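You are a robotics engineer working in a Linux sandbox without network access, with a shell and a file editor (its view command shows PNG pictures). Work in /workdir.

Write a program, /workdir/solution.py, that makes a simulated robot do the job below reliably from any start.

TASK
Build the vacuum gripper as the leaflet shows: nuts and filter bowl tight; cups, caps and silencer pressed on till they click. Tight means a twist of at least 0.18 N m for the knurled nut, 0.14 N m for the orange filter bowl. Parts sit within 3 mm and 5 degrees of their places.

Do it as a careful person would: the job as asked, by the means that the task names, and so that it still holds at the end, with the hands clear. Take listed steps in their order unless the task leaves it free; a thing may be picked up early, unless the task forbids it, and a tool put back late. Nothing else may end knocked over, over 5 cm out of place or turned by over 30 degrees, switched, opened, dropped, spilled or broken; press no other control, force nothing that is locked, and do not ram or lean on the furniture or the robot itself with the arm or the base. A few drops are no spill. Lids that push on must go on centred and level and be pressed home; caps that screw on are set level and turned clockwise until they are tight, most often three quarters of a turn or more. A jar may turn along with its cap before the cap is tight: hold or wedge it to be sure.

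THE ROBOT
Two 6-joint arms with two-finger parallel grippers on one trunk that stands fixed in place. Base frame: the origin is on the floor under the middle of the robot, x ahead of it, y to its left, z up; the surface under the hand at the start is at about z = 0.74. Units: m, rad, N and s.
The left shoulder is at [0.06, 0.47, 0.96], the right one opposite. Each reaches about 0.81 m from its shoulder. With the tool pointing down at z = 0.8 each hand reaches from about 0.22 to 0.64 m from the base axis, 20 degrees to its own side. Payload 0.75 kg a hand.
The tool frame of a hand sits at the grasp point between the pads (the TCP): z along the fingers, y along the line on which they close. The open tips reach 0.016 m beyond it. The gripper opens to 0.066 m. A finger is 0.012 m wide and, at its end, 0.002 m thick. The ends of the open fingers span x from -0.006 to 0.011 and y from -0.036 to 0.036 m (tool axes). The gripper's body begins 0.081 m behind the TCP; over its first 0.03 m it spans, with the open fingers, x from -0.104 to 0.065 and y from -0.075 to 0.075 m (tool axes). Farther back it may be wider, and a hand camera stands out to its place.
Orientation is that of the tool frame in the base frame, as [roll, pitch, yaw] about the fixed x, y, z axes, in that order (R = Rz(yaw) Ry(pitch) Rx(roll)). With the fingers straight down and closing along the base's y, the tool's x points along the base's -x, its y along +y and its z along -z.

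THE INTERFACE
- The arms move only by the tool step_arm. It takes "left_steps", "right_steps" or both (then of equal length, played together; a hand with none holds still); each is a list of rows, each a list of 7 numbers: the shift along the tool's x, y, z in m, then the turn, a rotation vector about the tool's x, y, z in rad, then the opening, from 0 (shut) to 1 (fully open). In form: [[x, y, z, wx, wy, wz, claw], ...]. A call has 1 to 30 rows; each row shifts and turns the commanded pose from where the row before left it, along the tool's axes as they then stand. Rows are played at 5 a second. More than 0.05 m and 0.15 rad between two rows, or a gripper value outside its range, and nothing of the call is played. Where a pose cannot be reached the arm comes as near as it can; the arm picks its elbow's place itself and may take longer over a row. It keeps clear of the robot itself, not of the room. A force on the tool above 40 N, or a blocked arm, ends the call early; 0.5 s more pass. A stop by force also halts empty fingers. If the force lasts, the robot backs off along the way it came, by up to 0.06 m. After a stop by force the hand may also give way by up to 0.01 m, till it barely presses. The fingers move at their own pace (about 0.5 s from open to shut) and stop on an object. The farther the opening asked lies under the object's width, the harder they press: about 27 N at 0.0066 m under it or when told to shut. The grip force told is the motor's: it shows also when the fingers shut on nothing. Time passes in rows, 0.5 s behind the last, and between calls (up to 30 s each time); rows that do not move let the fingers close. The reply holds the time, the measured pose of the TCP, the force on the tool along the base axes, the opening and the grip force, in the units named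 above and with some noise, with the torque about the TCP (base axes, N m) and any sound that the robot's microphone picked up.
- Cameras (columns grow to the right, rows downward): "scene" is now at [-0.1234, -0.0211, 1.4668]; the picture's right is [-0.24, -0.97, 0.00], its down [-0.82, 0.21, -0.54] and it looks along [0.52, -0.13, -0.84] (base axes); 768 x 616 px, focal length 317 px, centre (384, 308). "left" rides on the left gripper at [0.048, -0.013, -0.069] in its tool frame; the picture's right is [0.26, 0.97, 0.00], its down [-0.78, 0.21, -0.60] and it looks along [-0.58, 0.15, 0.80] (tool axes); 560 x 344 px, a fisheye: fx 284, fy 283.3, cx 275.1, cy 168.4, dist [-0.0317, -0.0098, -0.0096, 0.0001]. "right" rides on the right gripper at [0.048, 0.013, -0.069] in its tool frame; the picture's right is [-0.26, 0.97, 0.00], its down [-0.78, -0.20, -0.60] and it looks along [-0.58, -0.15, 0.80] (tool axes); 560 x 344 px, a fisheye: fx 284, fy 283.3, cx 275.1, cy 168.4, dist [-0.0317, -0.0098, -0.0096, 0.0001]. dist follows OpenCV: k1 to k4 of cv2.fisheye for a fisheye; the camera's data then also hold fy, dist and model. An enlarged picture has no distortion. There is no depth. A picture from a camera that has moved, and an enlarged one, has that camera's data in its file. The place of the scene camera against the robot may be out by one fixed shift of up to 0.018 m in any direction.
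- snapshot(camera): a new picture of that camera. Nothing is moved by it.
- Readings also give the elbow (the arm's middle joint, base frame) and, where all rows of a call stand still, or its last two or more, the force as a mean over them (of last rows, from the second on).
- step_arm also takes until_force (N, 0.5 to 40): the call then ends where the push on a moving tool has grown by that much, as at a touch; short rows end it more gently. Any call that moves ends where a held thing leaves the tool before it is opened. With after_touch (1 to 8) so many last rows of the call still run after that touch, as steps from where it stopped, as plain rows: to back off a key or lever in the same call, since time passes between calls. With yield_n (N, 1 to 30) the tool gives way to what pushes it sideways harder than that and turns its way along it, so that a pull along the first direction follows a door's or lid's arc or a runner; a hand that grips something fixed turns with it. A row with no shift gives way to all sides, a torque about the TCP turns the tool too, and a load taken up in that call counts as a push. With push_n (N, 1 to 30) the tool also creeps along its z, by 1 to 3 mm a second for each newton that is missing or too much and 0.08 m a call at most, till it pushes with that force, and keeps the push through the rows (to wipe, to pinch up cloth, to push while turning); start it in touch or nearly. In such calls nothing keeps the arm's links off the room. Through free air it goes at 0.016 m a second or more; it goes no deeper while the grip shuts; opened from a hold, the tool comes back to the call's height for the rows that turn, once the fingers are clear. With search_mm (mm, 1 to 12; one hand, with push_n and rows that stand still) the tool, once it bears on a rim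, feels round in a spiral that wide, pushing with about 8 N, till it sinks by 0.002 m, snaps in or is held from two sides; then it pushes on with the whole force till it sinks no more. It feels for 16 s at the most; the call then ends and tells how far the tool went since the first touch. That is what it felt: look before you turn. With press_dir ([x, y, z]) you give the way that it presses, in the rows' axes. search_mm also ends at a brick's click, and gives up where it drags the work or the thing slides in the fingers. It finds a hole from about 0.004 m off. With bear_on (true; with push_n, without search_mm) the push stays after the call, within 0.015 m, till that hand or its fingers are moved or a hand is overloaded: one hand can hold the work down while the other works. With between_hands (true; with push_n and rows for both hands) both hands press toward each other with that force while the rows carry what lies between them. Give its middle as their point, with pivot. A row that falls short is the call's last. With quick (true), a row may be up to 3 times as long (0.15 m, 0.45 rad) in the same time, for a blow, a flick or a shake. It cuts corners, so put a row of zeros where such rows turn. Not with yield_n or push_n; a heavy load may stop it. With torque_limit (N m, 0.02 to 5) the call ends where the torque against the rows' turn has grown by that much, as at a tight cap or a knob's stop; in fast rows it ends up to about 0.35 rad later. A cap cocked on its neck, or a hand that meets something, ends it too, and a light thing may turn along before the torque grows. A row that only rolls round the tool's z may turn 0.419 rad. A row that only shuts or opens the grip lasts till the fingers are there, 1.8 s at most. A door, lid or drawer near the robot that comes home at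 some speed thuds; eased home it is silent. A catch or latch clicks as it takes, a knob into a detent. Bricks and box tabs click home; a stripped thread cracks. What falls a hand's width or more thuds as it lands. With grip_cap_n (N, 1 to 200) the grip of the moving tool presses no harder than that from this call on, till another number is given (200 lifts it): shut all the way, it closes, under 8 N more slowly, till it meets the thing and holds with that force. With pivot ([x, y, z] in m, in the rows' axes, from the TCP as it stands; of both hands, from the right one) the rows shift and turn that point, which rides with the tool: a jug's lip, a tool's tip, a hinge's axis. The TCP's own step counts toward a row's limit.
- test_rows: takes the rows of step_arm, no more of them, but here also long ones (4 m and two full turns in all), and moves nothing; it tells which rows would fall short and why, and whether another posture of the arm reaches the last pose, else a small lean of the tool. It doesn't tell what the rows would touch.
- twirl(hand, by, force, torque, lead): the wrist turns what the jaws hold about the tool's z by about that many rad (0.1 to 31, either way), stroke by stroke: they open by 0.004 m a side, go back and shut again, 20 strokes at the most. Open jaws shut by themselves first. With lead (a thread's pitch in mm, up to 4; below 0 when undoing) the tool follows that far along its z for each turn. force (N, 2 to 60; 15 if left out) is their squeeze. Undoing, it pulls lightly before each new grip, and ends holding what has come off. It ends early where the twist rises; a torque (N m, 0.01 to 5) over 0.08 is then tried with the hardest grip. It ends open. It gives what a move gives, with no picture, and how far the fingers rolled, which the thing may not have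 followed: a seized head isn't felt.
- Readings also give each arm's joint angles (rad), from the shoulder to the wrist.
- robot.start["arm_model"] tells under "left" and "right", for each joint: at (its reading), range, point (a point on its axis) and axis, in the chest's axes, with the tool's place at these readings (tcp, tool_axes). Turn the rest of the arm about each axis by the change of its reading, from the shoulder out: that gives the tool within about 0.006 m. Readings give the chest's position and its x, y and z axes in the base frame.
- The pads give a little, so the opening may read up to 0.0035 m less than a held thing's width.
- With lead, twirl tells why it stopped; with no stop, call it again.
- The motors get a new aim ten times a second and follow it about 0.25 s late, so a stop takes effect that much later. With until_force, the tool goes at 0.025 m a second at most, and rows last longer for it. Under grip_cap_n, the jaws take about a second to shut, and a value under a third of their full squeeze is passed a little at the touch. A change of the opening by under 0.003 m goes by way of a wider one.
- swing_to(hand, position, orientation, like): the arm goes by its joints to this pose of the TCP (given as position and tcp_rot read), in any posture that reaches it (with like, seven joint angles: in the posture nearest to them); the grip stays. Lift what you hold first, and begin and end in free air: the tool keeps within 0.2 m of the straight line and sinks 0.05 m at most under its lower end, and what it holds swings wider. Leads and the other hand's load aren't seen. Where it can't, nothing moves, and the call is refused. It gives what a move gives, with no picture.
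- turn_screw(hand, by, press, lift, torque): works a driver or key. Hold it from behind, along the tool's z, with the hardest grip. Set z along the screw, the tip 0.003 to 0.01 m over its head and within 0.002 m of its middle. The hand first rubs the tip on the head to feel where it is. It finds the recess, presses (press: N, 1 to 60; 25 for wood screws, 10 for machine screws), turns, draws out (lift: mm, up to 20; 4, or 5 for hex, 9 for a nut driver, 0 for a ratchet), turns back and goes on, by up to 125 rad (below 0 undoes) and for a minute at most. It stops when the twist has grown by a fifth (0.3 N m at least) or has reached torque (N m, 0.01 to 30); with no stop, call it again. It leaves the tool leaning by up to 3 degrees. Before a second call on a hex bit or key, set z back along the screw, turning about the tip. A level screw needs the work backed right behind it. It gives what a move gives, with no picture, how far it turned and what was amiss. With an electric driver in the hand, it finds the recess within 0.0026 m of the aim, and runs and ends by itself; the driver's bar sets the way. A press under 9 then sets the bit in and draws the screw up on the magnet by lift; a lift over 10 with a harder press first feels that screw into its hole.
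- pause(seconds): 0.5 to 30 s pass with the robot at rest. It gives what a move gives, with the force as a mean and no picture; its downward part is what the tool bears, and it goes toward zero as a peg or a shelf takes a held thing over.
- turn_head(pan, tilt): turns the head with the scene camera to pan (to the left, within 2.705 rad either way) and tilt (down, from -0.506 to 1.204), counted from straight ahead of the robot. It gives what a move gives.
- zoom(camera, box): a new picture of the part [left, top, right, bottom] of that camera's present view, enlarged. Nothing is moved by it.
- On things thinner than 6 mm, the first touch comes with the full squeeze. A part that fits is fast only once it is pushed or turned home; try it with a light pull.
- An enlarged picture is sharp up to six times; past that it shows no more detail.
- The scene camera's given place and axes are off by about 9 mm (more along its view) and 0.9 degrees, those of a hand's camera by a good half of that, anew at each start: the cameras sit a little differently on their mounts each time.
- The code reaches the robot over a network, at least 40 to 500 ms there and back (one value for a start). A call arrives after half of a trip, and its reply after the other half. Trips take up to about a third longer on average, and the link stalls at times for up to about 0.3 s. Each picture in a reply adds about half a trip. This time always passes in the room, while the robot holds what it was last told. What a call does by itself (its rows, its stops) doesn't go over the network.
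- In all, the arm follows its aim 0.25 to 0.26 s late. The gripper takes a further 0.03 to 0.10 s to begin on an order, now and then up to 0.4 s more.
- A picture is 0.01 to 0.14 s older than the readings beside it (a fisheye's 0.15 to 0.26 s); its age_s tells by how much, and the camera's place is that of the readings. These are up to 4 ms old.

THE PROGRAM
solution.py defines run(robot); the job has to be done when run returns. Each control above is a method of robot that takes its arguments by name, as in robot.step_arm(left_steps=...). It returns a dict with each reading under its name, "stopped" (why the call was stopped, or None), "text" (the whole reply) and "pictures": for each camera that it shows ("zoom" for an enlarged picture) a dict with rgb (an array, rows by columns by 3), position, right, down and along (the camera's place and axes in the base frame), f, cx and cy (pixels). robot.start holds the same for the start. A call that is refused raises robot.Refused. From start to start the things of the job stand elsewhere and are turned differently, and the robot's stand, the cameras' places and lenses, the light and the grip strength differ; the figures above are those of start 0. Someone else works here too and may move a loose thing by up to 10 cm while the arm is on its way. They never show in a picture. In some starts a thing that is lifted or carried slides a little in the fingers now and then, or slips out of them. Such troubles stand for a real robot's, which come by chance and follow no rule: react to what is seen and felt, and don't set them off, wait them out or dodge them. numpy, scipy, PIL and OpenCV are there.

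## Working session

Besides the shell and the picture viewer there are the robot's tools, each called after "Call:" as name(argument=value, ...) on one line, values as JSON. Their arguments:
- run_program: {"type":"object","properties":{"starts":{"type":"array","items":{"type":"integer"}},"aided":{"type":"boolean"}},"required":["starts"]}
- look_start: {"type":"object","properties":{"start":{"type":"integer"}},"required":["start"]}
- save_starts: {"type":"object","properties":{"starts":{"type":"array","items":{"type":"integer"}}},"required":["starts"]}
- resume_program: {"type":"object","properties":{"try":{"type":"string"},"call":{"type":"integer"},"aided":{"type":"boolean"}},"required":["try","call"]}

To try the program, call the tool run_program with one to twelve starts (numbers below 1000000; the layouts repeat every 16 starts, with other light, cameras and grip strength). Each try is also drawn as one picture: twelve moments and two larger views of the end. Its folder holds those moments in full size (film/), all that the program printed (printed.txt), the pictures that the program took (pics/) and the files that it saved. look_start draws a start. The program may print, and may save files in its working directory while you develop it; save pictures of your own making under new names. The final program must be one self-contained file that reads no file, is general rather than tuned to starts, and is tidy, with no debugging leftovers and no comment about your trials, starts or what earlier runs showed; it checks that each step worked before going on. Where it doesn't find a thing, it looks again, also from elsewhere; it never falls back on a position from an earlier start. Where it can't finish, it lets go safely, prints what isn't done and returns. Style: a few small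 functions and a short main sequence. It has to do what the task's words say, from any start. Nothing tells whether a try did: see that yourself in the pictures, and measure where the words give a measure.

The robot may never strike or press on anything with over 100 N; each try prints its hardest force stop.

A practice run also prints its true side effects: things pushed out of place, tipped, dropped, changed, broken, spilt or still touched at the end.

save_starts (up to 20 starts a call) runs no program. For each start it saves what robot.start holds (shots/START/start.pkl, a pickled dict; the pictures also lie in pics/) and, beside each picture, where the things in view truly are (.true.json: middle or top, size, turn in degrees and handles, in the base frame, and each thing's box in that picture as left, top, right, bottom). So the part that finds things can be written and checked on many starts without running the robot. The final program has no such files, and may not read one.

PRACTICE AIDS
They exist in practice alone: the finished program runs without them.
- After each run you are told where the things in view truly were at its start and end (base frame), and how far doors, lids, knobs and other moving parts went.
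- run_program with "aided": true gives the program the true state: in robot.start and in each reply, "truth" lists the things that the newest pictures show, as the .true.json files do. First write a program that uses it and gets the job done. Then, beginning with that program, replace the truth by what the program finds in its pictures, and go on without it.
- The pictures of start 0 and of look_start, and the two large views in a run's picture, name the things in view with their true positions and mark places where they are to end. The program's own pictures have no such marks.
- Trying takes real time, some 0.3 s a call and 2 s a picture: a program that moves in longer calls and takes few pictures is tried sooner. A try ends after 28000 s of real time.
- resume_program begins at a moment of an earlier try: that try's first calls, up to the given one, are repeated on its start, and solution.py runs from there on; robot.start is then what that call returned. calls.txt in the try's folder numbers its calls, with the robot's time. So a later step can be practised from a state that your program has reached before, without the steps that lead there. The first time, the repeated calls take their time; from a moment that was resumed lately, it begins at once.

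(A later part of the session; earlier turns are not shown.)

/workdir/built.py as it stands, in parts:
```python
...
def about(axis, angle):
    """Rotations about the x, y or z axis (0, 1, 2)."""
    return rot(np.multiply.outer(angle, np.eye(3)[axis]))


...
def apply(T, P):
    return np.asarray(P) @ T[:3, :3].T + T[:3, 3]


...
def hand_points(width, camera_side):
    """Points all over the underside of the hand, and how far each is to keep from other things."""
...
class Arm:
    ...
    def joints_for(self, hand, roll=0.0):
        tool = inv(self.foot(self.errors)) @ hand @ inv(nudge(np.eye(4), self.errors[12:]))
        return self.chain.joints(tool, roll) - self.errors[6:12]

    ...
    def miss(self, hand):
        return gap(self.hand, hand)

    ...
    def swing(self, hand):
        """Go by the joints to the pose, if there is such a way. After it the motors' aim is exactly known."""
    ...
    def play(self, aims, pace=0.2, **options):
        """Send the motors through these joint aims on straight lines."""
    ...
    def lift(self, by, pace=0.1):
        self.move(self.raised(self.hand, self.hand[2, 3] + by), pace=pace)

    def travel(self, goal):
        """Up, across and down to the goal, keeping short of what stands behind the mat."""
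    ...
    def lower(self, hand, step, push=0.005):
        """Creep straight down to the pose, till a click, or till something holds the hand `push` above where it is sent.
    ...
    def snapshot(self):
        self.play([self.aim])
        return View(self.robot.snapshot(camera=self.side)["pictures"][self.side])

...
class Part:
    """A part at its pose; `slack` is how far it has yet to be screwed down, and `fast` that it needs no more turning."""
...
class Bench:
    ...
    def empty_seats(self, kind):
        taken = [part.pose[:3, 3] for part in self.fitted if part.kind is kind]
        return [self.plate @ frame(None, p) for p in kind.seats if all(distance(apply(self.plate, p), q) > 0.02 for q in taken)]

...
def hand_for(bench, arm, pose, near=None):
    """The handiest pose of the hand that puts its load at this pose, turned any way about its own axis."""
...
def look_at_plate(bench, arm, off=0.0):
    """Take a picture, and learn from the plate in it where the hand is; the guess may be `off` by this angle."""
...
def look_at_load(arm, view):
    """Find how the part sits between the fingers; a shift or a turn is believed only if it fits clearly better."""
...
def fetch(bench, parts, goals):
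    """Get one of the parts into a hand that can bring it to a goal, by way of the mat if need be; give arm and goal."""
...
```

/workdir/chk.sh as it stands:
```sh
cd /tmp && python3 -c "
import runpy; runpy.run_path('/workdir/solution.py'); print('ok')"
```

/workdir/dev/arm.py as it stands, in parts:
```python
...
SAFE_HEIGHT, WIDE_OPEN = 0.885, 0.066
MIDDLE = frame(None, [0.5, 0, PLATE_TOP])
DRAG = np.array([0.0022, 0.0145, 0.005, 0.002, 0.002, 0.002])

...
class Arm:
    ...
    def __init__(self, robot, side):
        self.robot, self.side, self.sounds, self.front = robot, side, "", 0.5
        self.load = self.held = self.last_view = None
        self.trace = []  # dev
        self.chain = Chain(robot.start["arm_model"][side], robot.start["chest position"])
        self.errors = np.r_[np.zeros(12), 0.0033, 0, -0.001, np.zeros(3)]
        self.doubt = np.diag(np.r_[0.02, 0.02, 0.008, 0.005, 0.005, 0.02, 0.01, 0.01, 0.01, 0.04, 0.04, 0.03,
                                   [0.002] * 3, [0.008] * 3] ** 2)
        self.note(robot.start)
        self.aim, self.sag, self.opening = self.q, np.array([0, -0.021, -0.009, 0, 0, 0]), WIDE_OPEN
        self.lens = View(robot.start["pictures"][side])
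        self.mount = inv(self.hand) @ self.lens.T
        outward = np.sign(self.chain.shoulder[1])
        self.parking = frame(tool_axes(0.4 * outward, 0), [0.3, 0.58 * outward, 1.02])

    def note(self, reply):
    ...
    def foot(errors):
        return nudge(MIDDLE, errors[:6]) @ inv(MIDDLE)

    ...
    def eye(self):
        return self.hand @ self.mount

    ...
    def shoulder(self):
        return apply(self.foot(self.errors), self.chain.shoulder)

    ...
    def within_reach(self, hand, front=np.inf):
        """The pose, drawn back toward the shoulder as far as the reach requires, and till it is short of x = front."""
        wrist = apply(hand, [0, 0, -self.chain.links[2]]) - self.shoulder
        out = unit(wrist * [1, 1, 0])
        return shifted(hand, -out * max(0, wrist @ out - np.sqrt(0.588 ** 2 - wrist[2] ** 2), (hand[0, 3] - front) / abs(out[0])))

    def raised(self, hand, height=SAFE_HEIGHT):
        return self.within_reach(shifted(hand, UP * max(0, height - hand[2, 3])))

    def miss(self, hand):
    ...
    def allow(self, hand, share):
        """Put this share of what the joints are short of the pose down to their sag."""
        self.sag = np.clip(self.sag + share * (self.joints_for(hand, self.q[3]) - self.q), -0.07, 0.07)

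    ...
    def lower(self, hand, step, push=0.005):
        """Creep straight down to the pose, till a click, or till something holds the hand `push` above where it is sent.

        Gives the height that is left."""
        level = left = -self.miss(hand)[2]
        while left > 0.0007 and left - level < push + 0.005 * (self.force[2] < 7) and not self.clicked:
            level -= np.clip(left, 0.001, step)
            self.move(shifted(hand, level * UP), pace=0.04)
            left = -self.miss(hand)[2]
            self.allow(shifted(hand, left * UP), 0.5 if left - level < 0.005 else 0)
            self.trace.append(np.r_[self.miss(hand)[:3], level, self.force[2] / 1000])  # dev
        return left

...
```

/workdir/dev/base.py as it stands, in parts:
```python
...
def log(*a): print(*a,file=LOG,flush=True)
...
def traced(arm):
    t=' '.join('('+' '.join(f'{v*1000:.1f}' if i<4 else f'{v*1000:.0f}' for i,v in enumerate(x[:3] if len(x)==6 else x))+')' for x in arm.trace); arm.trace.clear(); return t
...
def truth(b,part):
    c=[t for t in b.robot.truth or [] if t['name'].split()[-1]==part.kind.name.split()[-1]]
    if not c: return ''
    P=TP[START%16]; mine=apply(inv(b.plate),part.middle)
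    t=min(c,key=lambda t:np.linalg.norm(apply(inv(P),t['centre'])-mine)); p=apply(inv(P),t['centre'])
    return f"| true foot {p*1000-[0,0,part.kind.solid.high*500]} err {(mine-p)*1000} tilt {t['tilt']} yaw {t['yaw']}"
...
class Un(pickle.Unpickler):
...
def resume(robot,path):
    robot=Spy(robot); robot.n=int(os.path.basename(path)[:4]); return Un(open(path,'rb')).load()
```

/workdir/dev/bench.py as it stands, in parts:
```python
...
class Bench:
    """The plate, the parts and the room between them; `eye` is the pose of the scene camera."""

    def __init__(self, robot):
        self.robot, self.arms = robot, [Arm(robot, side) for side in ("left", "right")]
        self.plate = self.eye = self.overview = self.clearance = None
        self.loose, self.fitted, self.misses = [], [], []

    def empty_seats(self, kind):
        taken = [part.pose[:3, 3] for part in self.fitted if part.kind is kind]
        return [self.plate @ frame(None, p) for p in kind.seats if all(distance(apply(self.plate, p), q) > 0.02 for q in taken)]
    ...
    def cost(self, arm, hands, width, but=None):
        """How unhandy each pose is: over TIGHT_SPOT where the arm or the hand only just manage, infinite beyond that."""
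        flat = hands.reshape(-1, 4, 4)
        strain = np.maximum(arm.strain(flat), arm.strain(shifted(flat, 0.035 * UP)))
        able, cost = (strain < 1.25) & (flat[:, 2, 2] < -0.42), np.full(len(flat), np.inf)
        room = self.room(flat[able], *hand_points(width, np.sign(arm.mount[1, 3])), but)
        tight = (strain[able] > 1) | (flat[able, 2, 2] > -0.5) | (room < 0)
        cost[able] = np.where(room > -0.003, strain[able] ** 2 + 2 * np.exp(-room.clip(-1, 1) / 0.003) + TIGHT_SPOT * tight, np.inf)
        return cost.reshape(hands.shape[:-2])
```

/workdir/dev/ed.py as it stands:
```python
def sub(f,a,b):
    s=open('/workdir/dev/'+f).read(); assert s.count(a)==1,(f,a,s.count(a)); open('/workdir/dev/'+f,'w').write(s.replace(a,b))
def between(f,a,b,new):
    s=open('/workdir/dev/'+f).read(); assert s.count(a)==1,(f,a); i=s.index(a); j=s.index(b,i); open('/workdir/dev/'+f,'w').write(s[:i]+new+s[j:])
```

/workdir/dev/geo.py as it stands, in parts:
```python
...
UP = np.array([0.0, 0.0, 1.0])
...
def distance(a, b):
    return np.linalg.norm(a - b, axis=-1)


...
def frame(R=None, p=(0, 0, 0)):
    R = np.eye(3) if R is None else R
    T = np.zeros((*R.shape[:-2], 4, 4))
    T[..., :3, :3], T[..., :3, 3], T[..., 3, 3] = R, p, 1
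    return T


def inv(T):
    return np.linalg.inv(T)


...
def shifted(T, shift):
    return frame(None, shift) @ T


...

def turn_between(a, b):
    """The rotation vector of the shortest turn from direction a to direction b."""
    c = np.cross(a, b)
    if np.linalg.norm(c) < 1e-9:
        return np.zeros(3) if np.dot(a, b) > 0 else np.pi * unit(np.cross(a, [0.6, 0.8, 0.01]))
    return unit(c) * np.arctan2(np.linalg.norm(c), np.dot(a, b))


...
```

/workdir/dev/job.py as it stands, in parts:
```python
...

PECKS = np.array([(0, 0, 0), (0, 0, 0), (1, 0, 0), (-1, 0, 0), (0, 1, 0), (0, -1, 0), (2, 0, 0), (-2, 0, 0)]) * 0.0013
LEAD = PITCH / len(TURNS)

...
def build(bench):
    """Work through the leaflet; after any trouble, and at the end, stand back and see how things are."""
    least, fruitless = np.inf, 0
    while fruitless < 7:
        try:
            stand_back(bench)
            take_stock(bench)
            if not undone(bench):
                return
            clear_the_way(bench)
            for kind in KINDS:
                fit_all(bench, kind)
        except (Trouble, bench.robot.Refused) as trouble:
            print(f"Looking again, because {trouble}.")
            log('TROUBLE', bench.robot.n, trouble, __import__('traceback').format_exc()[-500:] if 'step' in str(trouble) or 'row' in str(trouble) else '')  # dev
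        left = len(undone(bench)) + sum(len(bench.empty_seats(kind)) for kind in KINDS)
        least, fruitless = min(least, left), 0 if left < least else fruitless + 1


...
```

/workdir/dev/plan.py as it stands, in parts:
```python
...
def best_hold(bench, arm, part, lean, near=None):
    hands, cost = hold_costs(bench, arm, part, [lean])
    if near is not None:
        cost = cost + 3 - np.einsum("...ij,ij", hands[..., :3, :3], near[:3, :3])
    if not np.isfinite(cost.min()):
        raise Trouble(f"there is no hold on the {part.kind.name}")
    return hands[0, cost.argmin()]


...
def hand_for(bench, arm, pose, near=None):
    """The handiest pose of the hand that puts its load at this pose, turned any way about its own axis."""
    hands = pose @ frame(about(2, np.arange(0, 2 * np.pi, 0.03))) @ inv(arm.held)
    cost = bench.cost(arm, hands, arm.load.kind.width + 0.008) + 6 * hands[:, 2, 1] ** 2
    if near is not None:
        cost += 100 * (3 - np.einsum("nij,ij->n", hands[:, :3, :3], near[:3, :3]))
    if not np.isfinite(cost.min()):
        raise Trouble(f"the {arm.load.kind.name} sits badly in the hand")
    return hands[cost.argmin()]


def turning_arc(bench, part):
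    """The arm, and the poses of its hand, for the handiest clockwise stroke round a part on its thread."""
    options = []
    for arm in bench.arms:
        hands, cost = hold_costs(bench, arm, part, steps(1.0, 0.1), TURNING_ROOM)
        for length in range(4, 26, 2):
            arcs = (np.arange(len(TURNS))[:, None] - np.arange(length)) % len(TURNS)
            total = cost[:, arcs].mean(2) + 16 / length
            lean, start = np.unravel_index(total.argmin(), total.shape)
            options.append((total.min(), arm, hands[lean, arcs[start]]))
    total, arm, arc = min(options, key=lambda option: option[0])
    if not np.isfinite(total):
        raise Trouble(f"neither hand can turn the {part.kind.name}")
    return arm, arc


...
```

View /tmp/a.png

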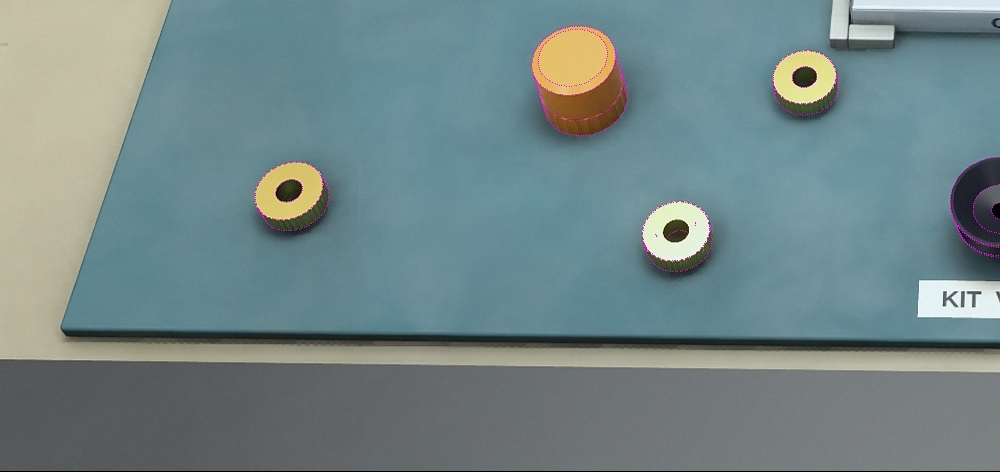

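```bash
cd /workdir; sed -n 138,150p runs/024_start7/calls.txt | cut -c1-150; tail -2 runs/024_start7/calls.txt | cut -c1-100; ls runs/024_start7/cp; python3 - <<'EOF'
import sys; sys.path.insert(0,'/workdir/dev')
from ed import *
sub('arm.py','''MIDDLE = frame(None, [0.5, 0, PLATE_TOP])
''','''DECK_FRONT, DECK_TOP = 0.195, 0.835
MIDDLE = frame(None, [0.5, 0, PLATE_TOP])
''')
sub('arm.py','''        outward = np.sign(self.chain.shoulder[1])
''','''        outward = np.sign(self.chain.shoulder[1])
        self.shell = hand_points(WIDE_OPEN, -outward)[0]
''')
sub('arm.py','''    def raised(self, hand, height=SAFE_HEIGHT):
        return self.within_reach(shifted(hand, UP * max(0, height - hand[2, 3])))
''','''    def under_deck(self, hands):
        """How far each pose would have to rise for the hand to be well clear of the robot's deck."""
        x, z = np.moveaxis((inv(self.foot(self.errors)) @ hands)[..., [0, 2], :] @ np.c_[self.shell, np.ones(len(self.shell))].T, -2, 0)
        return np.where(x < DECK_FRONT + 0.015, DECK_TOP + 0.015 - z, 0).max(-1, initial=0)

    def raised(self, hand, height=SAFE_HEIGHT):
        hand = self.within_reach(shifted(hand, UP * max(0, height - hand[2, 3])))
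        return shifted(hand, UP * self.under_deck(hand))
''')
sub('bench.py','''        able, cost = (strain < 1.25) & (flat[:, 2, 2] < -0.42), np.full(len(flat), np.inf)
''','''        able, cost = (strain < 1.25) & (flat[:, 2, 2] < -0.42), np.full(len(flat), np.inf)
        able[able] = arm.under_deck(flat[able]) == 0
''')
sub('bench.py','''        return cost.reshape(hands.shape[:-2])''','''        for snag in self.snags:
            cost += 3 * (distance(flat[:, :3, 3], snag[:3, 3]) < 0.03) * (likeness(flat, snag) > 2.7)
        return cost.reshape(hands.shape[:-2])''')
sub('bench.py','''    """The plate, the parts and the room between them; `eye` is the pose of the scene camera."""
''','''    """The plate, the parts and the room between them. `eye` is the pose of the scene camera, `misses` are places where a
    part was sought in vain, `tried` is the pose last chosen for a hand, and `snags` are such poses that led to trouble."""
''')
sub('bench.py','''        self.plate = self.eye = self.overview = self.clearance = None
        self.loose, self.fitted, self.misses = [], [], []
''','''        self.plate = self.eye = self.overview = self.clearance = None
        self.loose, self.fitted, self.misses, self.snags, self.tried = [], [], [], [], np.eye(4)
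''')
sub('geo.py','''def turn_between(''','''def likeness(A, B):
    """3 where the poses A are turned just as B is, down to -1 where they are half a turn apart."""
    return np.einsum("...ij,ij", A[..., :3, :3], B[:3, :3])


def turn_between(''')
sub('plan.py','''        cost = cost + 3 - np.einsum("...ij,ij", hands[..., :3, :3], near[:3, :3])
''','''        cost = cost + 3 - likeness(hands, near)
''')
sub('plan.py','''    return hands[0, cost.argmin()]
''','''    bench.tried = hands[0, cost.argmin()]
    return bench.tried
''')
sub('plan.py','''100 * (3 - np.einsum("nij,ij->n", hands[:, :3, :3], near[:3, :3]))''','''100 * (3 - likeness(hands, near))''')
sub('plan.py','''sits badly in the hand")
    return hands[cost.argmin()]
''','''sits badly in the hand")
    bench.tried = hands[cost.argmin()]
    return bench.tried
''')
sub('plan.py','''    return arm, arc
''','''    bench.tried = arc[len(arc) // 2]
    return arm, arc
''')
sub('job.py','''            print(f"Looking again, because {trouble}.")
''','''            print(f"Looking again, because {trouble}.")
            bench.snags.append(bench.tried)
''')
sub('base.py','''; return Un(open(path,'rb')).load()''','''; return load(path)
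def load(path):
    r=Un(open(path,'rb')).load(); b=r[0] if isinstance(r,tuple) else r
    b.__dict__.setdefault('snags',[]); b.__dict__.setdefault('tried',np.eye(4))
    for a in b.arms: a.shell=hand_points(WIDE_OPEN,np.sign(a.mount[1,3]))[0]
    return r''')
EOF
cat dev/feas.py; python3 -c "
import pickle,sys; sys.path.insert(0,'/workdir/dev')
from bench import *
class F: start=pickle.load(open('/workdir/shots/0/start.pkl','rb'))
for a in Bench(F).arms: print(a.side,a.mount[1,3],a.chain.shoulder,len(a.shell))"
```

```text
138 263.0 s step_arm
139 264.6 s step_arm
140 265.5 s step_arm
141 265.7 s snapshot
142 267.0 s step_arm
143 267.2 s zoom
144 273.4 s step_arm
145 274.2 s step_arm
146 274.4 s zoom
147 276.6 s step_arm
148 277.7 s step_arm
149 278.8 s step_arm
150 279.9 s step_arm
367 718.3 s swing_to
368 719.1 s step_arm
0063_stock.pkl
0114_cartridge.pkl
0143_bowl.pkl
0285_stock.pkl
0298_stock.pkl
0311_stock.pkl
0324_stock.pkl
0337_stock.pkl
0350_stock.pkl
0363_stock.pkl
import sys,time; sys.path.insert(0,'/workdir/dev')
from tsurvey import *
import job
from job import *
class Rb: n=0; clock=0
def fake(s):
    b,D=load(s); find_parts(b,D['view'],b.eye,ahead); W=inv(b.W)
    for a in b.arms: a.errors[:3]=b.plate[:3,3]-TP[s][:3,3]
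    b.robot=Rb(); return b
out=[]
def pick(b,a,p,lean): best_hold(b,a,p,lean); out.append(f'{p.kind.name[-4:]}:{a.side[0]}{lean:.1f}({b.last_cost:.0f})'); a.load=p; b.loose.remove(p); return True
def set_down(b,a,pose): a.load.pose=pose; b.loose.append(a.load); out.append('>')
def put_on(b,a,seat): a.load.pose=seat; b.fitted.append(a.load)
def screw_tight(b,p): a,arc=turning_arc(b,p); out.append(f'[{a.side[0]}{len(arc)} {np.arccos(-arc[0][2,2]):.1f}]'); p.fast=True
job.pick,job.set_down,job.put_on,job.screw_tight=pick,set_down,put_on,screw_tight
for s in map(int,sys.argv[1:]):
    b=fake(s); out.clear(); t0=time.time()
    try:
        out.append(str([sum(viewpoint(b,a,b.plate[:3,3],*w) is not None for w in PLATE_VIEWS) for a in b.arms]))
        clear_the_way(b); out.append('||')
        for k in KINDS: fit_all(b,k)
    except Trouble as e: out.append('TROUBLE '+str(e))
    print(s,round(time.time()-t0),' '.join(out),flush=True)
left -0.012411982817138914 [0.0599 0.4699 0.9601] 956
right 0.012845527040270754 [ 0.0599 -0.4701  0.9601] 957
```

```bash
cd /workdir; sed -i 's/job.screw_tight/job.screw_on/' dev/feas.py; (python3 dev/feas.py 0 1 2 3 4 5 6 7 > /tmp/f1.txt 2>&1 & python3 dev/feas.py 9 10 11 12 13 14 15 > /tmp/f2.txt 2>&1; wait); cat /tmp/f1.txt /tmp/f2.txt | sed -E 's/ ?[a-z]+:[lr]-?[0-9.]+\([0-4]\)//g' | cut -c1-330
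cat > dev/exp_bowl.py <<'EOF'
from base import *
import base
def run(robot):
    b=resume(robot,'/workdir/runs/024_start7/cp/0143_bowl.pkl'); kind=BOWL
    arm,seat=fetch(b,[p for p in b.loose if p.kind is kind],b.empty_seats(kind))
    hand=hand_for(b,arm,seat); arm.travel(arm.raised(hand, hand[2, 3] + kind.clear + 0.014))
    for k,off in enumerate([(0,0,0),(0,0,0),(1.5,0,0),(0,1.5,0),(-1.5,0,0),(0,-1.5,0),(2,2,0),(-2,-2,0)]):
        look_at_load(arm, look_at_plate(b, arm)[0])
        log('over',k,truth(b, Part(kind, arm.hand @ arm.held)))
        hand=hand_for(b,arm,seat,hand); arm.lower(shifted(hand,np.array(off)*MM+UP*(kind.rim-0.006)),0.003); arm.trace.clear()
        log('  contact',arm.miss(hand)[:3]*1000,arm.force); t=b.robot.clock
        if -arm.miss(hand)[2] > kind.rim-0.0025:
            try: arm.play([arm.aim],push_n=8,search_mm=3+2*(k%2),press_dir=(-arm.hand[2,:3]).tolist()); arm.aim=arm.q
            except Trouble as e: pass
            log('  searched',round(b.robot.clock-t,1),arm.miss(hand)[:3]*1000,arm.force,arm.torque)
            arm.snapshot(); log('  truly',truth(b, Part(kind, arm.hand @ arm.held)))
        arm.lift(0.03,0.05); log('  lifted',arm.miss(hand)[:3]*1000,arm.force,arm.width); arm.swing(shifted(hand,UP*0.04))
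EOF
cp dev/wrapper.py.txt /tmp/w.py; cat solution.py; printf "import sys\nsys.path.insert(0,'/workdir/dev')\nfrom exp_bowl import run\n" > solution.py; sh chk.sh
```

```text
0 29 [4, 6] > || > > [r24 0.2] [r24 0.1] [r12 0.4] [r24 0.0] [r24 0.1]
1 45 [6, 6] cup:r-0.7(24) > || [r8 0.6] acer:l0.0(7) > acer:l-2.1(10) > [r14 0.5] [l10 0.5] [l20 0.4] [r24 0.2]
2 30 [6, 6] > || [r18 0.3] [l10 0.5] nut:l0.0(6) > [r24 0.1] [l18 0.4] nut:l1.0(5) [r24 0.0]
/workdir/dev/feas.py:14: RuntimeWarning: invalid value encountered in arccos
  def screw_tight(b,p): a,arc=turning_arc(b,p); out.append(f'[{a.side[0]}{len(arc)} {np.arccos(-arc[0][2,2]):.1f}]'); p.fast=True
3 27 [6, 6] || [l14 0.4] [l16 0.4] [r20 0.3] [l24 0.2] [r24 nan]
4 34 [4, 6] || > [r24 0.0] acer:l0.0(5) > [r24 0.0] [r18 0.2] [r24 0.1] [r24 0.0]
5 32 [6, 6] || [r24 0.1] acer:l0.0(6) > [r24 0.0] [r14 0.4] [r24 0.1] nut:l0.0(6) > [r24 0.0]
6 24 [6, 6] || [r18 0.3] acer:l0.0(6) > [r24 0.1] [l10 0.5] [r24 0.0] [l18 0.4]
7 28 [6, 6] > nut:l0.5(28) > || [l20 0.3] [l22 0.2] [r24 0.0] [l24 0.0] nut:l-2.1(8) > [r24 0.0]
9 38 [4, 6] || [r24 0.0] acer:l-2.0(10) > [r24 0.0] [r18 0.2] [r24 0.1] nut:l0.0(6) > [r24 0.0]
10 32 [6, 6] || [r18 0.3] [r24 0.1] [l10 0.5] [l18 0.4] [r24 0.0] cap:r-1.8(10) >
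/workdir/dev/feas.py:14: RuntimeWarning: invalid value encountered in arccos
  def screw_tight(b,p): a,arc=turning_arc(b,p); out.append(f'[{a.side[0]}{len(arc)} {np.arccos(-arc[0][2,2]):.1f}]'); p.fast=True
11 30 [6, 6] || [r24 0.1] [r24 0.0] [r14 0.4] [r24 0.1] nut:l-0.7(9) > [r24 nan]
12 29 [6, 6] || [r18 0.3] [l10 0.5] nut:l0.0(6) > [r24 0.1] [l18 0.4] [r24 nan]
13 28 [6, 6] || [l14 0.4] [l16 0.4] [r20 0.3] [l24 0.1] [r24 0.0]
14 42 [6, 6] acer:l0.7(25) > || [r18 0.3] [r24 0.1] [l10 0.5] [r24 0.0] [l18 0.4]
15 29 [6, 6] || [l20 0.2] [l20 0.2] [r14 0.4] [l24 0.0] [r24 0.2]
import sys
sys.path.insert(0, '/workdir/dev')
import base, job
def run(robot):
    job.run(base.Spy(robot))
ok
```

Call:
resume_program(try="024_start7", call=143, aided=true)

```text
start 7: the program ran to its end; ended at 490 s after 140 calls; force stops 0; side effects: vg bowl is still touched; picture: runs/025_start7/film.png
truly, at the start (base frame, m): blue spacer middle [0.434, 0.114, 0.756], turned -177.0 degrees; blue spacer middle [0.543, -0.172, 0.756], turned -176.0 degrees; blue spacer middle [0.283, -0.089, 0.756], turned 176.0 degrees; blue spacer middle [0.418, 0.258, 0.756], turned -38.0 degrees; filter cartridge middle [0.277, 0.062, 0.761], turned -60.0 degrees; knurled nut middle [0.286, 0.3, 0.754], turned 154.0 degrees; suction cup middle [0.278, 0.013, 0.761], turned -154.0 degrees; knurled nut middle [0.557, 0.132, 0.75], turned -3.0 degrees; suction cup middle [0.429, -0.169, 0.761], turned 38.0 degrees; knurled nut middle [0.344, 0.097, 0.754], turned -2.0 degrees; suction cup middle [0.338, -0.14, 0.761], turned 12.0 degrees; knurled nut middle [0.549, 0.022, 0.754], turned -114.0 degrees; suction cup middle [0.375, -0.325, 0.761], turned -118.0 degrees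; red blanking cap middle [0.487, -0.316, 0.756], turned -3.0 degrees; red blanking cap middle [0.559, -0.029, 0.748], turned -158.0 degrees; orange filter bowl middle [0.528, 0.29, 0.764], turned -101.0 degrees
truly, at the end (base frame, m): blue spacer middle [0.434, 0.114, 0.756], turned -177.0 degrees; blue spacer middle [0.543, -0.172, 0.756], turned -176.0 degrees; blue spacer middle [0.283, -0.089, 0.756], turned 176.0 degrees; blue spacer middle [0.418, 0.258, 0.756], turned -38.0 degrees; knurled nut middle [0.286, 0.3, 0.754], turned 154.0 degrees; suction cup middle [0.278, 0.013, 0.761], turned -154.0 degrees; knurled nut middle [0.557, 0.132, 0.75], turned -3.0 degrees; suction cup middle [0.429, -0.169, 0.761], turned 38.0 degrees; knurled nut middle [0.344, 0.097, 0.754], turned -2.0 degrees; suction cup middle [0.338, -0.14, 0.761], turned 12.0 degrees; knurled nut middle [0.27, 0.142, 0.754], turned -9.0 degrees; suction cup middle [0.375, -0.325, 0.761], turned -118.0 degrees; red blanking cap middle [0.487, -0.316, 0.756], turned -3.0 degrees; red blanking cap middle [0.507, -0.381, 0.756], turned 55.0 degrees; orange filter bowl middle [0.433, 0.011, 0.812], turned -15.0 degrees; bronze silencer middle [0.302, -0.335, 0.766], turned 119.0 degrees
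```

```bash
cd /workdir; grep -v "plate view\|moved" runs/025_start7/log.txt | cut -c1-260 | tail -n +5
```

```text
  load view [0.72 0.57 0.47] [-0.07  0.03 -0.08] [-0.01 -0.   -0.  ]
over 0 | true foot [-29.01  -1.86  40.5 ] err [-0.45  0.11  0.37] tilt 0 yaw -13.0
  contact [-0.04 -0.   -4.28] [4.0, -4.2, 14.6]
  lifted [  1.72  -2.05 -27.67] [1.4, -1.5, -7.1] 0.0322
over 1 | true foot [-30.01  -1.86  31.5 ] err [ 0.46  0.7  -0.58] tilt 0 yaw -13.0
  contact [-0.14  0.31 -4.56] [-16.1, 17.9, 12.9]
  lifted [  0.26   0.27 -26.73] [1.1, -0.9, -7.5] 0.0322
over 2 | true foot [-31.01  -2.86  27.5 ] err [ 0.87  0.69 -0.12] tilt 1 yaw -14.0
  contact [-2.61  1.57 -7.76] [-2.5, 2.9, 11.6]
   # 203 step_arm {'push_n': 8, 'search_mm': 3}  | the left tool went since the first touch: [-0.0029, 0.0014, -0.0047]
  searched 16.9 [ 0.27  0.18 -3.11] [7.2, -5.6, 9.0] [0.3, 0.29, -0.09]
  truly | true foot [-29.01  -0.86   4.5 ] err [ 1.31  0.77 -1.17] tilt 0 yaw -14.0
  lifted [  7.53  -0.34 -24.13] [1.5, -1.7, -6.6] 0.0322
  load view [0.78 0.66 0.56] [-0.12  0.04 -0.91] [0.01 0.02 0.  ]
over 3 | true foot [-32.    -3.86  33.5 ] err [0.63 0.79 0.  ] tilt 1 yaw -15.0
  contact [-0.38  0.06 -3.69] [6.7, -7.9, 12.5]
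  lifted [  1.25  -2.21 -26.34] [1.1, -0.4, -6.4] 0.0322
over 4 | true foot [-33.01  -2.86  28.5 ] err [ 0.36  0.29 -0.43] tilt 2 yaw -15.0
  contact [ 0.41  2.62 -7.77] [3.4, -3.5, 13.2]
   # 236 step_arm {'push_n': 8, 'search_mm': 3}  | the left tool went since the first touch: [0.0007, 0.003, -0.0047]
  searched 17.0 [-0.41  0.17 -3.05] [-6.6, 9.7, 11.5] [-0.22, 0.09, -0.07]
  truly | true foot [-29.01  -0.86   4.5 ] err [ 1.38  1.29 -1.21] tilt 0 yaw -16.0
  lifted [  0.06   0.68 -26.49] [0.4, -1.7, -6.2] 0.0322
over 5 | true foot [-32.    -3.86  30.5 ] err [ 0.72  0.62 -1.05] tilt 1 yaw -16.0
  contact [-0.02  0.17 -3.33] [9.2, -7.8, -3.3]
  lifted [  0.68   0.24 -26.79] [1.2, -1.2, -5.8] 0.0322
over 6 | true foot [-28.01  -1.86  29.5 ] err [ 0.22  0.85 -1.76] tilt 0 yaw -15.0
  contact [-3.16 -0.33 -6.1 ] [4.9, -4.2, 13.8]
  lifted [ -2.42  -2.18 -27.68] [-0.4, -1.1, -7.2] 0.0322
  load view [0.78 0.63 0.55] [ 0.15 -0.05 -0.92] [-0.01 -0.06 -0.  ]
over 7 | true foot [-31.01  -0.86  32.5 ] err [ 0.66  0.28 -0.68] tilt 2 yaw -15.0
  contact [ 1.28  3.44 -6.96] [-12.7, 13.2, 8.8]
   # 279 step_arm {'push_n': 8, 'search_mm': 5}  | the left tool went since the first touch: [0.0014, -0.0019, -0.0024]
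  searched 17.0 [-0.3   5.56 -4.65] [-14.3, 12.3, 12.0] [0.02, -0.1, 0.04]
  truly | true foot [-23.01   0.15   6.5 ] err [ 0.98  0.11 -1.5 ] tilt 8 yaw -18.0
  lifted [ -7.23  -1.48 -26.36] [3.0, -1.5, -7.2] 0.0322
```

```bash
cd /workdir; python3 - <<'EOF'
import sys; sys.path.insert(0,'/workdir/dev')
from ed import *
sub('arm.py','''            level -= np.clip(left, 0.001, step)
''','''            level = min(level, left) - np.clip(left, 0.001, step)
''')
sub('arm.py','''self.allow(shifted(hand, left * UP), 0.5''','''self.allow(shifted(hand, max(left, level) * UP), 0.5''')
sub('job.py','''PECKS = np.array([(0, 0, 0), (0, 0, 0), (1, 0, 0), (-1, 0, 0), (0, 1, 0), (0, -1, 0), (2, 0, 0), (-2, 0, 0)]) * 0.0013
''','''PECKS = [size * MM * about(2, 2.4 * i)[0] for i, size in enumerate((0, 0, 0, 0.7, 0.7, 0.7, 1.5, 1.5, 1.5))]
''')
EOF
cat > dev/exp_bowl.py <<'EOF'
from base import *
import base
def run(robot):
    b=resume(robot,'/workdir/runs/024_start7/cp/0143_bowl.pkl'); kind=BOWL
    arm,seat=fetch(b,[p for p in b.loose if p.kind is kind],b.empty_seats(kind))
    hand=hand_for(b,arm,seat); arm.travel(arm.raised(hand, hand[2, 3] + kind.clear + 0.014))
    for k in range(8):
        look_at_load(arm, look_at_plate(b, arm)[0])
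        log('over',k,truth(b, Part(kind, arm.hand @ arm.held)))
        hand=hand_for(b,arm,seat,hand); arm.lower(shifted(hand,UP*(kind.rim-0.006)),0.003); log('  ',traced(arm))
        log('  contact',arm.miss(hand)[:3]*1000,arm.force)
        arm.lift(kind.clear - kind.rim + 0.012, 0.05)
EOF
sh chk.sh
```

```text
ok
```

Call:
resume_program(try="024_start7", call=143, aided=true)

```text
start 7: the program ran to its end; ended at 428 s after 132 calls; force stops 0; side effects: vg bowl is still touched; picture: runs/026_start7/film.png
truly, at the start (base frame, m): blue spacer middle [0.434, 0.114, 0.756], turned -177.0 degrees; blue spacer middle [0.543, -0.172, 0.756], turned -176.0 degrees; blue spacer middle [0.283, -0.089, 0.756], turned 176.0 degrees; blue spacer middle [0.418, 0.258, 0.756], turned -38.0 degrees; filter cartridge middle [0.277, 0.062, 0.761], turned -60.0 degrees; knurled nut middle [0.286, 0.3, 0.754], turned 154.0 degrees; suction cup middle [0.278, 0.013, 0.761], turned -154.0 degrees; knurled nut middle [0.557, 0.132, 0.75], turned -3.0 degrees; suction cup middle [0.429, -0.169, 0.761], turned 38.0 degrees; knurled nut middle [0.344, 0.097, 0.754], turned -2.0 degrees; suction cup middle [0.338, -0.14, 0.761], turned 12.0 degrees; knurled nut middle [0.549, 0.022, 0.754], turned -114.0 degrees; suction cup middle [0.375, -0.325, 0.761], turned -118.0 degrees; red blanking cap middle [0.487, -0.316, 0.756], turned -3.0 degrees; red blanking cap middle [0.559, -0.029, 0.748], turned -158.0 degrees; orange filter bowl middle [0.528, 0.29, 0.764], turned -101.0 degrees
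truly, at the end (base frame, m): blue spacer middle [0.434, 0.114, 0.756], turned -177.0 degrees; blue spacer middle [0.543, -0.172, 0.756], turned -176.0 degrees; blue spacer middle [0.283, -0.089, 0.756], turned 176.0 degrees; blue spacer middle [0.418, 0.258, 0.756], turned -38.0 degrees; knurled nut middle [0.286, 0.3, 0.754], turned 154.0 degrees; suction cup middle [0.278, 0.013, 0.761], turned -154.0 degrees; knurled nut middle [0.557, 0.132, 0.75], turned -3.0 degrees; suction cup middle [0.429, -0.169, 0.761], turned 38.0 degrees; knurled nut middle [0.344, 0.097, 0.754], turned -2.0 degrees; suction cup middle [0.338, -0.14, 0.761], turned 12.0 degrees; knurled nut middle [0.27, 0.142, 0.754], turned -9.0 degrees; suction cup middle [0.375, -0.325, 0.761], turned -118.0 degrees; red blanking cap middle [0.487, -0.316, 0.756], turned -3.0 degrees; red blanking cap middle [0.507, -0.381, 0.756], turned 55.0 degrees; orange filter bowl middle [0.434, 0.01, 0.819], turned -14.0 degrees; bronze silencer middle [0.302, -0.335, 0.766], turned 119.0 degrees
```

```bash
cd /workdir; grep -v "plate view\|moved" runs/026_start7/log.txt | cut -c1-420 | tail -n +2
```

```text
  part view 0.82 [-0.76  0.75  0.17] [-0. -0.  1.] [-0. -0.  1.] | true foot [-310.03   93.06  -18.5 ] err [-0.84 -0.67  0.27] tilt 0 yaw -101.0
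  straddle (0.1 1.6 3.1) (0.0 0.1 3.2) (0.0 -1.3 -9.2 8.8 3) (0.4 -1.8 -3.4 1.8 2) (-0.2 0.2 0.0 -1.6 4)
  width 0.0322 held [ 0.16  0.3  10.9 ]
  load view [0.71 0.56 0.47] [-0.23  0.01 -0.03] [-0.02 -0.01 -0.  ]
over 0 | true foot [-26.01  -1.86  38.5 ] err [0.28 0.55 1.3 ] tilt 0 yaw -13.0
   (-0.4 -0.8 -32.3 33.8 2) (-0.1 -1.0 -28.2 29.3 4) (0.1 -0.9 -25.7 25.2 3) (-0.6 -0.5 -22.6 22.2 4) (-0.4 0.6 -21.9 19.2 5) (0.5 -0.3 -17.7 16.2 4) (0.3 -1.0 -13.7 13.2 3) (-0.3 0.0 -11.0 10.2 2) (-0.8 1.1 -9.4 7.2 4) (-0.4 0.5 -6.0 4.2 3) (0.2 -0.7 -1.7 1.2 5) (0.1 -0.6 -1.7 -0.4 2) (0.0 -0.5 -1.6 -2.2 6) (-0.0 -0.4 -1.5 -3.8 10)
  contact [-0.04 -0.41 -4.32] [3.9, -2.6, 10.3]
over 1 | true foot [-29.01  -1.86  31.5 ] err [ 0.    0.44 -0.2 ] tilt 0 yaw -13.0
   (0.6 0.6 -26.2 25.3 2) (0.0 1.3 -23.4 22.3 4) (0.2 1.3 -21.0 19.3 4) (0.8 -0.1 -17.2 16.3 4) (0.2 -1.6 -14.3 13.3 4) (-0.2 0.2 -10.6 10.3 2) (0.9 -0.8 -6.5 7.3 1) (-0.1 0.4 -5.2 3.5 1) (0.0 -0.1 -2.8 0.5 3) (0.0 0.0 -1.8 -2.3 9) (-0.1 0.1 -1.7 -4.1 13)
  contact [-0.08  0.15 -4.5 ] [1.1, 1.2, 12.8]
over 2 | true foot [-30.01   0.14  33.5 ] err [ 0.05  0.81 -0.22] tilt 1 yaw -13.0
   (-0.2 -1.7 -27.0 27.3 2) (0.2 -0.6 -25.4 24.0 1) (-0.0 -0.3 -23.5 21.0 2) (0.6 -0.9 -18.9 18.0 3) (-0.2 0.8 -16.6 15.0 3) (-0.8 1.3 -14.1 12.0 5) (-0.7 0.8 -10.4 9.0 3) (0.1 0.4 -6.0 6.0 5) (0.0 0.4 -6.0 3.0 6) (-0.1 0.5 -6.0 -0.0 8)
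  contact [-0.06  0.53 -8.78] [-3.2, 3.1, 8.4]
over 3 | true foot [-28.01   0.14  36.5 ] err [-0.04  0.12  0.61] tilt 1 yaw -13.0
   (-0.9 -0.5 -33.1 31.1 4) (-0.4 -0.4 -30.9 28.1 3) (0.7 -0.8 -26.1 25.1 3) (0.3 0.4 -24.1 22.1 1) (0.6 0.1 -21.2 19.1 4) (0.9 0.1 -16.1 16.1 1) (1.0 -0.7 -13.0 13.1 -2) (0.9 -0.9 -9.4 10.0 3) (-0.3 -0.3 -6.9 6.4 2) (-0.5 -0.1 -5.8 3.4 4) (-1.4 1.0 -5.7 0.4 6) (-2.1 1.8 -5.8 -2.6 10)
  contact [-2.11  1.84 -8.64] [-4.7, 5.3, 9.5]
over 4 | true foot [-26.01   3.14  37.5 ] err [ 0.35  0.28 -0.14] tilt 2 yaw -13.0
   (-2.2 2.0 -33.1 31.3 -4) (-0.9 0.7 -30.8 28.3 -1) (0.1 0.1 -27.8 25.3 3) (0.8 -1.1 -24.3 22.3 3) (0.4 -0.7 -23.3 19.3 3) (0.7 -1.1 -18.7 16.3 1) (0.9 -0.8 -15.2 13.3 2) (-0.2 0.6 -12.1 10.3 2) (-0.2 0.3 -8.7 7.3 3) (-0.5 0.6 -6.2 4.3 2) (-1.5 1.4 -5.7 1.3 8) (-1.5 1.8 -5.4 -1.7 10)
  contact [-1.5   1.78 -8.25] [8.6, -8.5, 10.2]
over 5 | true foot [-28.01   1.14  36.5 ] err [ 0.52 -0.12  0.1 ] tilt 1 yaw -14.0
   (-1.5 0.9 -33.5 30.6 2) (0.8 -0.8 -30.4 27.6 1) (1.1 -1.1 -25.0 24.6 1) (0.6 -0.7 -21.6 21.6 3) (0.5 -0.5 -19.0 18.6 2) (-1.0 0.8 -18.7 15.6 4) (-1.2 0.8 -16.0 12.6 4) (0.7 -1.0 -10.6 9.6 4) (0.6 -0.8 -8.3 6.6 2) (0.5 -0.2 -4.4 3.6 2) (-0.3 -0.0 -1.9 0.6 4) (-0.4 0.2 -1.7 -1.4 9) (-0.4 0.2 -1.8 -3.1 13) (-0.4 0.3 -1.7 -4.9 11)
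  contact [-0.4   0.31 -4.46] [-14.8, 16.8, 11.2]
over 6 | true foot [-29.01  -0.86  32.5 ] err [0.68 0.54 0.25] tilt 0 yaw -14.0
   (0.3 0.1 -29.5 26.8 4) (-0.3 -0.1 -25.4 23.8 4) (-0.1 -0.8 -21.8 20.8 2) (0.2 0.4 -18.5 17.8 2) (-0.3 1.4 -18.4 14.8 3) (-0.7 -1.6 -15.0 11.8 4) (0.7 -0.1 -10.7 8.8 3) (-0.4 -0.0 -8.3 5.8 4) (-0.7 0.4 -6.3 2.8 4) (-0.8 0.8 -5.4 -0.2 8)
  contact [-0.79  0.79 -8.19] [3.4, -2.3, 7.5]
over 7 | true foot [-28.01   0.14  36.5 ] err [ 0.38  0.94 -0.33] tilt 0 yaw -14.0
   (-0.6 0.5 -31.5 30.2 -3) (1.5 -0.7 -26.8 27.2 2) (0.5 0.3 -24.9 23.8 3) (0.8 -0.2 -23.3 20.8 4) (1.0 -0.7 -17.0 17.8 2) (-1.8 0.8 -15.4 14.0 2) (-0.4 -0.4 -10.2 11.0 1) (0.8 0.6 -9.8 7.2 1) (0.6 0.4 -6.9 4.2 3) (-0.8 0.1 -5.2 1.2 4) (-1.1 0.3 -4.9 -1.8 10)
  contact [-1.09  0.3  -7.68] [2.5, -2.7, 9.9]
```

```bash
cd /workdir; cat > dev/exp_bowl.py <<'EOF'
from base import *
import base
def run(robot):
    b=resume(robot,'/workdir/runs/024_start7/cp/0143_bowl.pkl'); kind=BOWL
    arm,seat=fetch(b,[p for p in b.loose if p.kind is kind],b.empty_seats(kind))
    hand=hand_for(b,arm,seat); arm.travel(arm.raised(hand, hand[2, 3] + kind.clear + 0.014))
    for k in range(15):
        look_at_load(arm, look_at_plate(b, arm)[0])
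        log('over',k,truth(b, Part(kind, arm.hand @ arm.held)))
        hand=hand_for(b,arm,seat,hand); off=1.2*MM*about(2,2.4*k)[0]
        arm.lower(shifted(hand,off+UP*(kind.rim-0.006)),0.003); arm.trace.clear()
        log('  contact',arm.miss(hand)[:3]*1000,arm.force)
        if -arm.miss(hand)[2] > kind.rim-0.0025:
            if k%3==2:
                try: arm.play([arm.aim],push_n=8,search_mm=2,press_dir=(-arm.hand[2,:3]).tolist()); arm.aim=arm.q
                except Trouble as e: pass
                log('  searched',arm.miss(hand)[:3]*1000,arm.force); arm.lift(0.03,0.05); arm.swing(shifted(hand,UP*0.04)); continue
            here=shifted(hand,-arm.miss(hand)[2]*UP); lag=arm.aim-arm.joints_for(arm.hand,arm.q[3]); tr=''
            for i in range(12):
                r=(1.5+0.25*i)*MM; aims=[]
                for j in range(3):
                    o=r*about(2,(3*i+j)*2*np.pi/12)[0]
                    if k%3==0: h=shifted(here,o)
                    else:
                        w=apply(here,[0,0,-arm.chain.links[2]]); p=here[:3,3]-w
                        h=frame(None,w)@frame(rot(turn_between(p,p+o)))@frame(None,-w)@here
                    aims.append(arm.joints_for(h,arm.q[3])+lag)
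                arm.play(aims); m=arm.miss(hand)*1000; tr+=f' ({m[0]:.1f} {m[1]:.1f} {m[2]:.1f} {arm.force[2]:.0f})'
                if -m[2]*MM<kind.rim-0.0025: break
            log('  rub',k%3,i,tr)
        arm.lift(kind.clear - kind.rim + 0.012, 0.05)
EOF
sh chk.sh
```

```text
ok
```

Call:
resume_program(try="024_start7", call=143, aided=true)

```text
start 7: the program ran to its end; ended at 733 s after 312 calls; force stops 0; side effects: vg bowl is still touched; picture: runs/027_start7/film.png
truly, at the start (base frame, m): blue spacer middle [0.434, 0.114, 0.756], turned -177.0 degrees; blue spacer middle [0.543, -0.172, 0.756], turned -176.0 degrees; blue spacer middle [0.283, -0.089, 0.756], turned 176.0 degrees; blue spacer middle [0.418, 0.258, 0.756], turned -38.0 degrees; filter cartridge middle [0.277, 0.062, 0.761], turned -60.0 degrees; knurled nut middle [0.286, 0.3, 0.754], turned 154.0 degrees; suction cup middle [0.278, 0.013, 0.761], turned -154.0 degrees; knurled nut middle [0.557, 0.132, 0.75], turned -3.0 degrees; suction cup middle [0.429, -0.169, 0.761], turned 38.0 degrees; knurled nut middle [0.344, 0.097, 0.754], turned -2.0 degrees; suction cup middle [0.338, -0.14, 0.761], turned 12.0 degrees; knurled nut middle [0.549, 0.022, 0.754], turned -114.0 degrees; suction cup middle [0.375, -0.325, 0.761], turned -118.0 degrees; red blanking cap middle [0.487, -0.316, 0.756], turned -3.0 degrees; red blanking cap middle [0.559, -0.029, 0.748], turned -158.0 degrees; orange filter bowl middle [0.528, 0.29, 0.764], turned -101.0 degrees
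truly, at the end (base frame, m): blue spacer middle [0.434, 0.114, 0.756], turned -177.0 degrees; blue spacer middle [0.543, -0.172, 0.756], turned -176.0 degrees; blue spacer middle [0.283, -0.089, 0.756], turned 176.0 degrees; blue spacer middle [0.418, 0.258, 0.756], turned -38.0 degrees; knurled nut middle [0.286, 0.3, 0.754], turned 154.0 degrees; suction cup middle [0.278, 0.013, 0.761], turned -154.0 degrees; knurled nut middle [0.558, 0.132, 0.75], turned -3.0 degrees; suction cup middle [0.429, -0.169, 0.761], turned 38.0 degrees; knurled nut middle [0.344, 0.097, 0.754], turned -2.0 degrees; suction cup middle [0.338, -0.14, 0.761], turned 12.0 degrees; knurled nut middle [0.27, 0.142, 0.754], turned -9.0 degrees; suction cup middle [0.375, -0.325, 0.761], turned -118.0 degrees; red blanking cap middle [0.487, -0.316, 0.756], turned -3.0 degrees; red blanking cap middle [0.507, -0.381, 0.756], turned 55.0 degrees; orange filter bowl middle [0.433, 0.012, 0.818], turned -15.0 degrees; bronze silencer middle [0.302, -0.335, 0.766], turned 119.0 degrees
```

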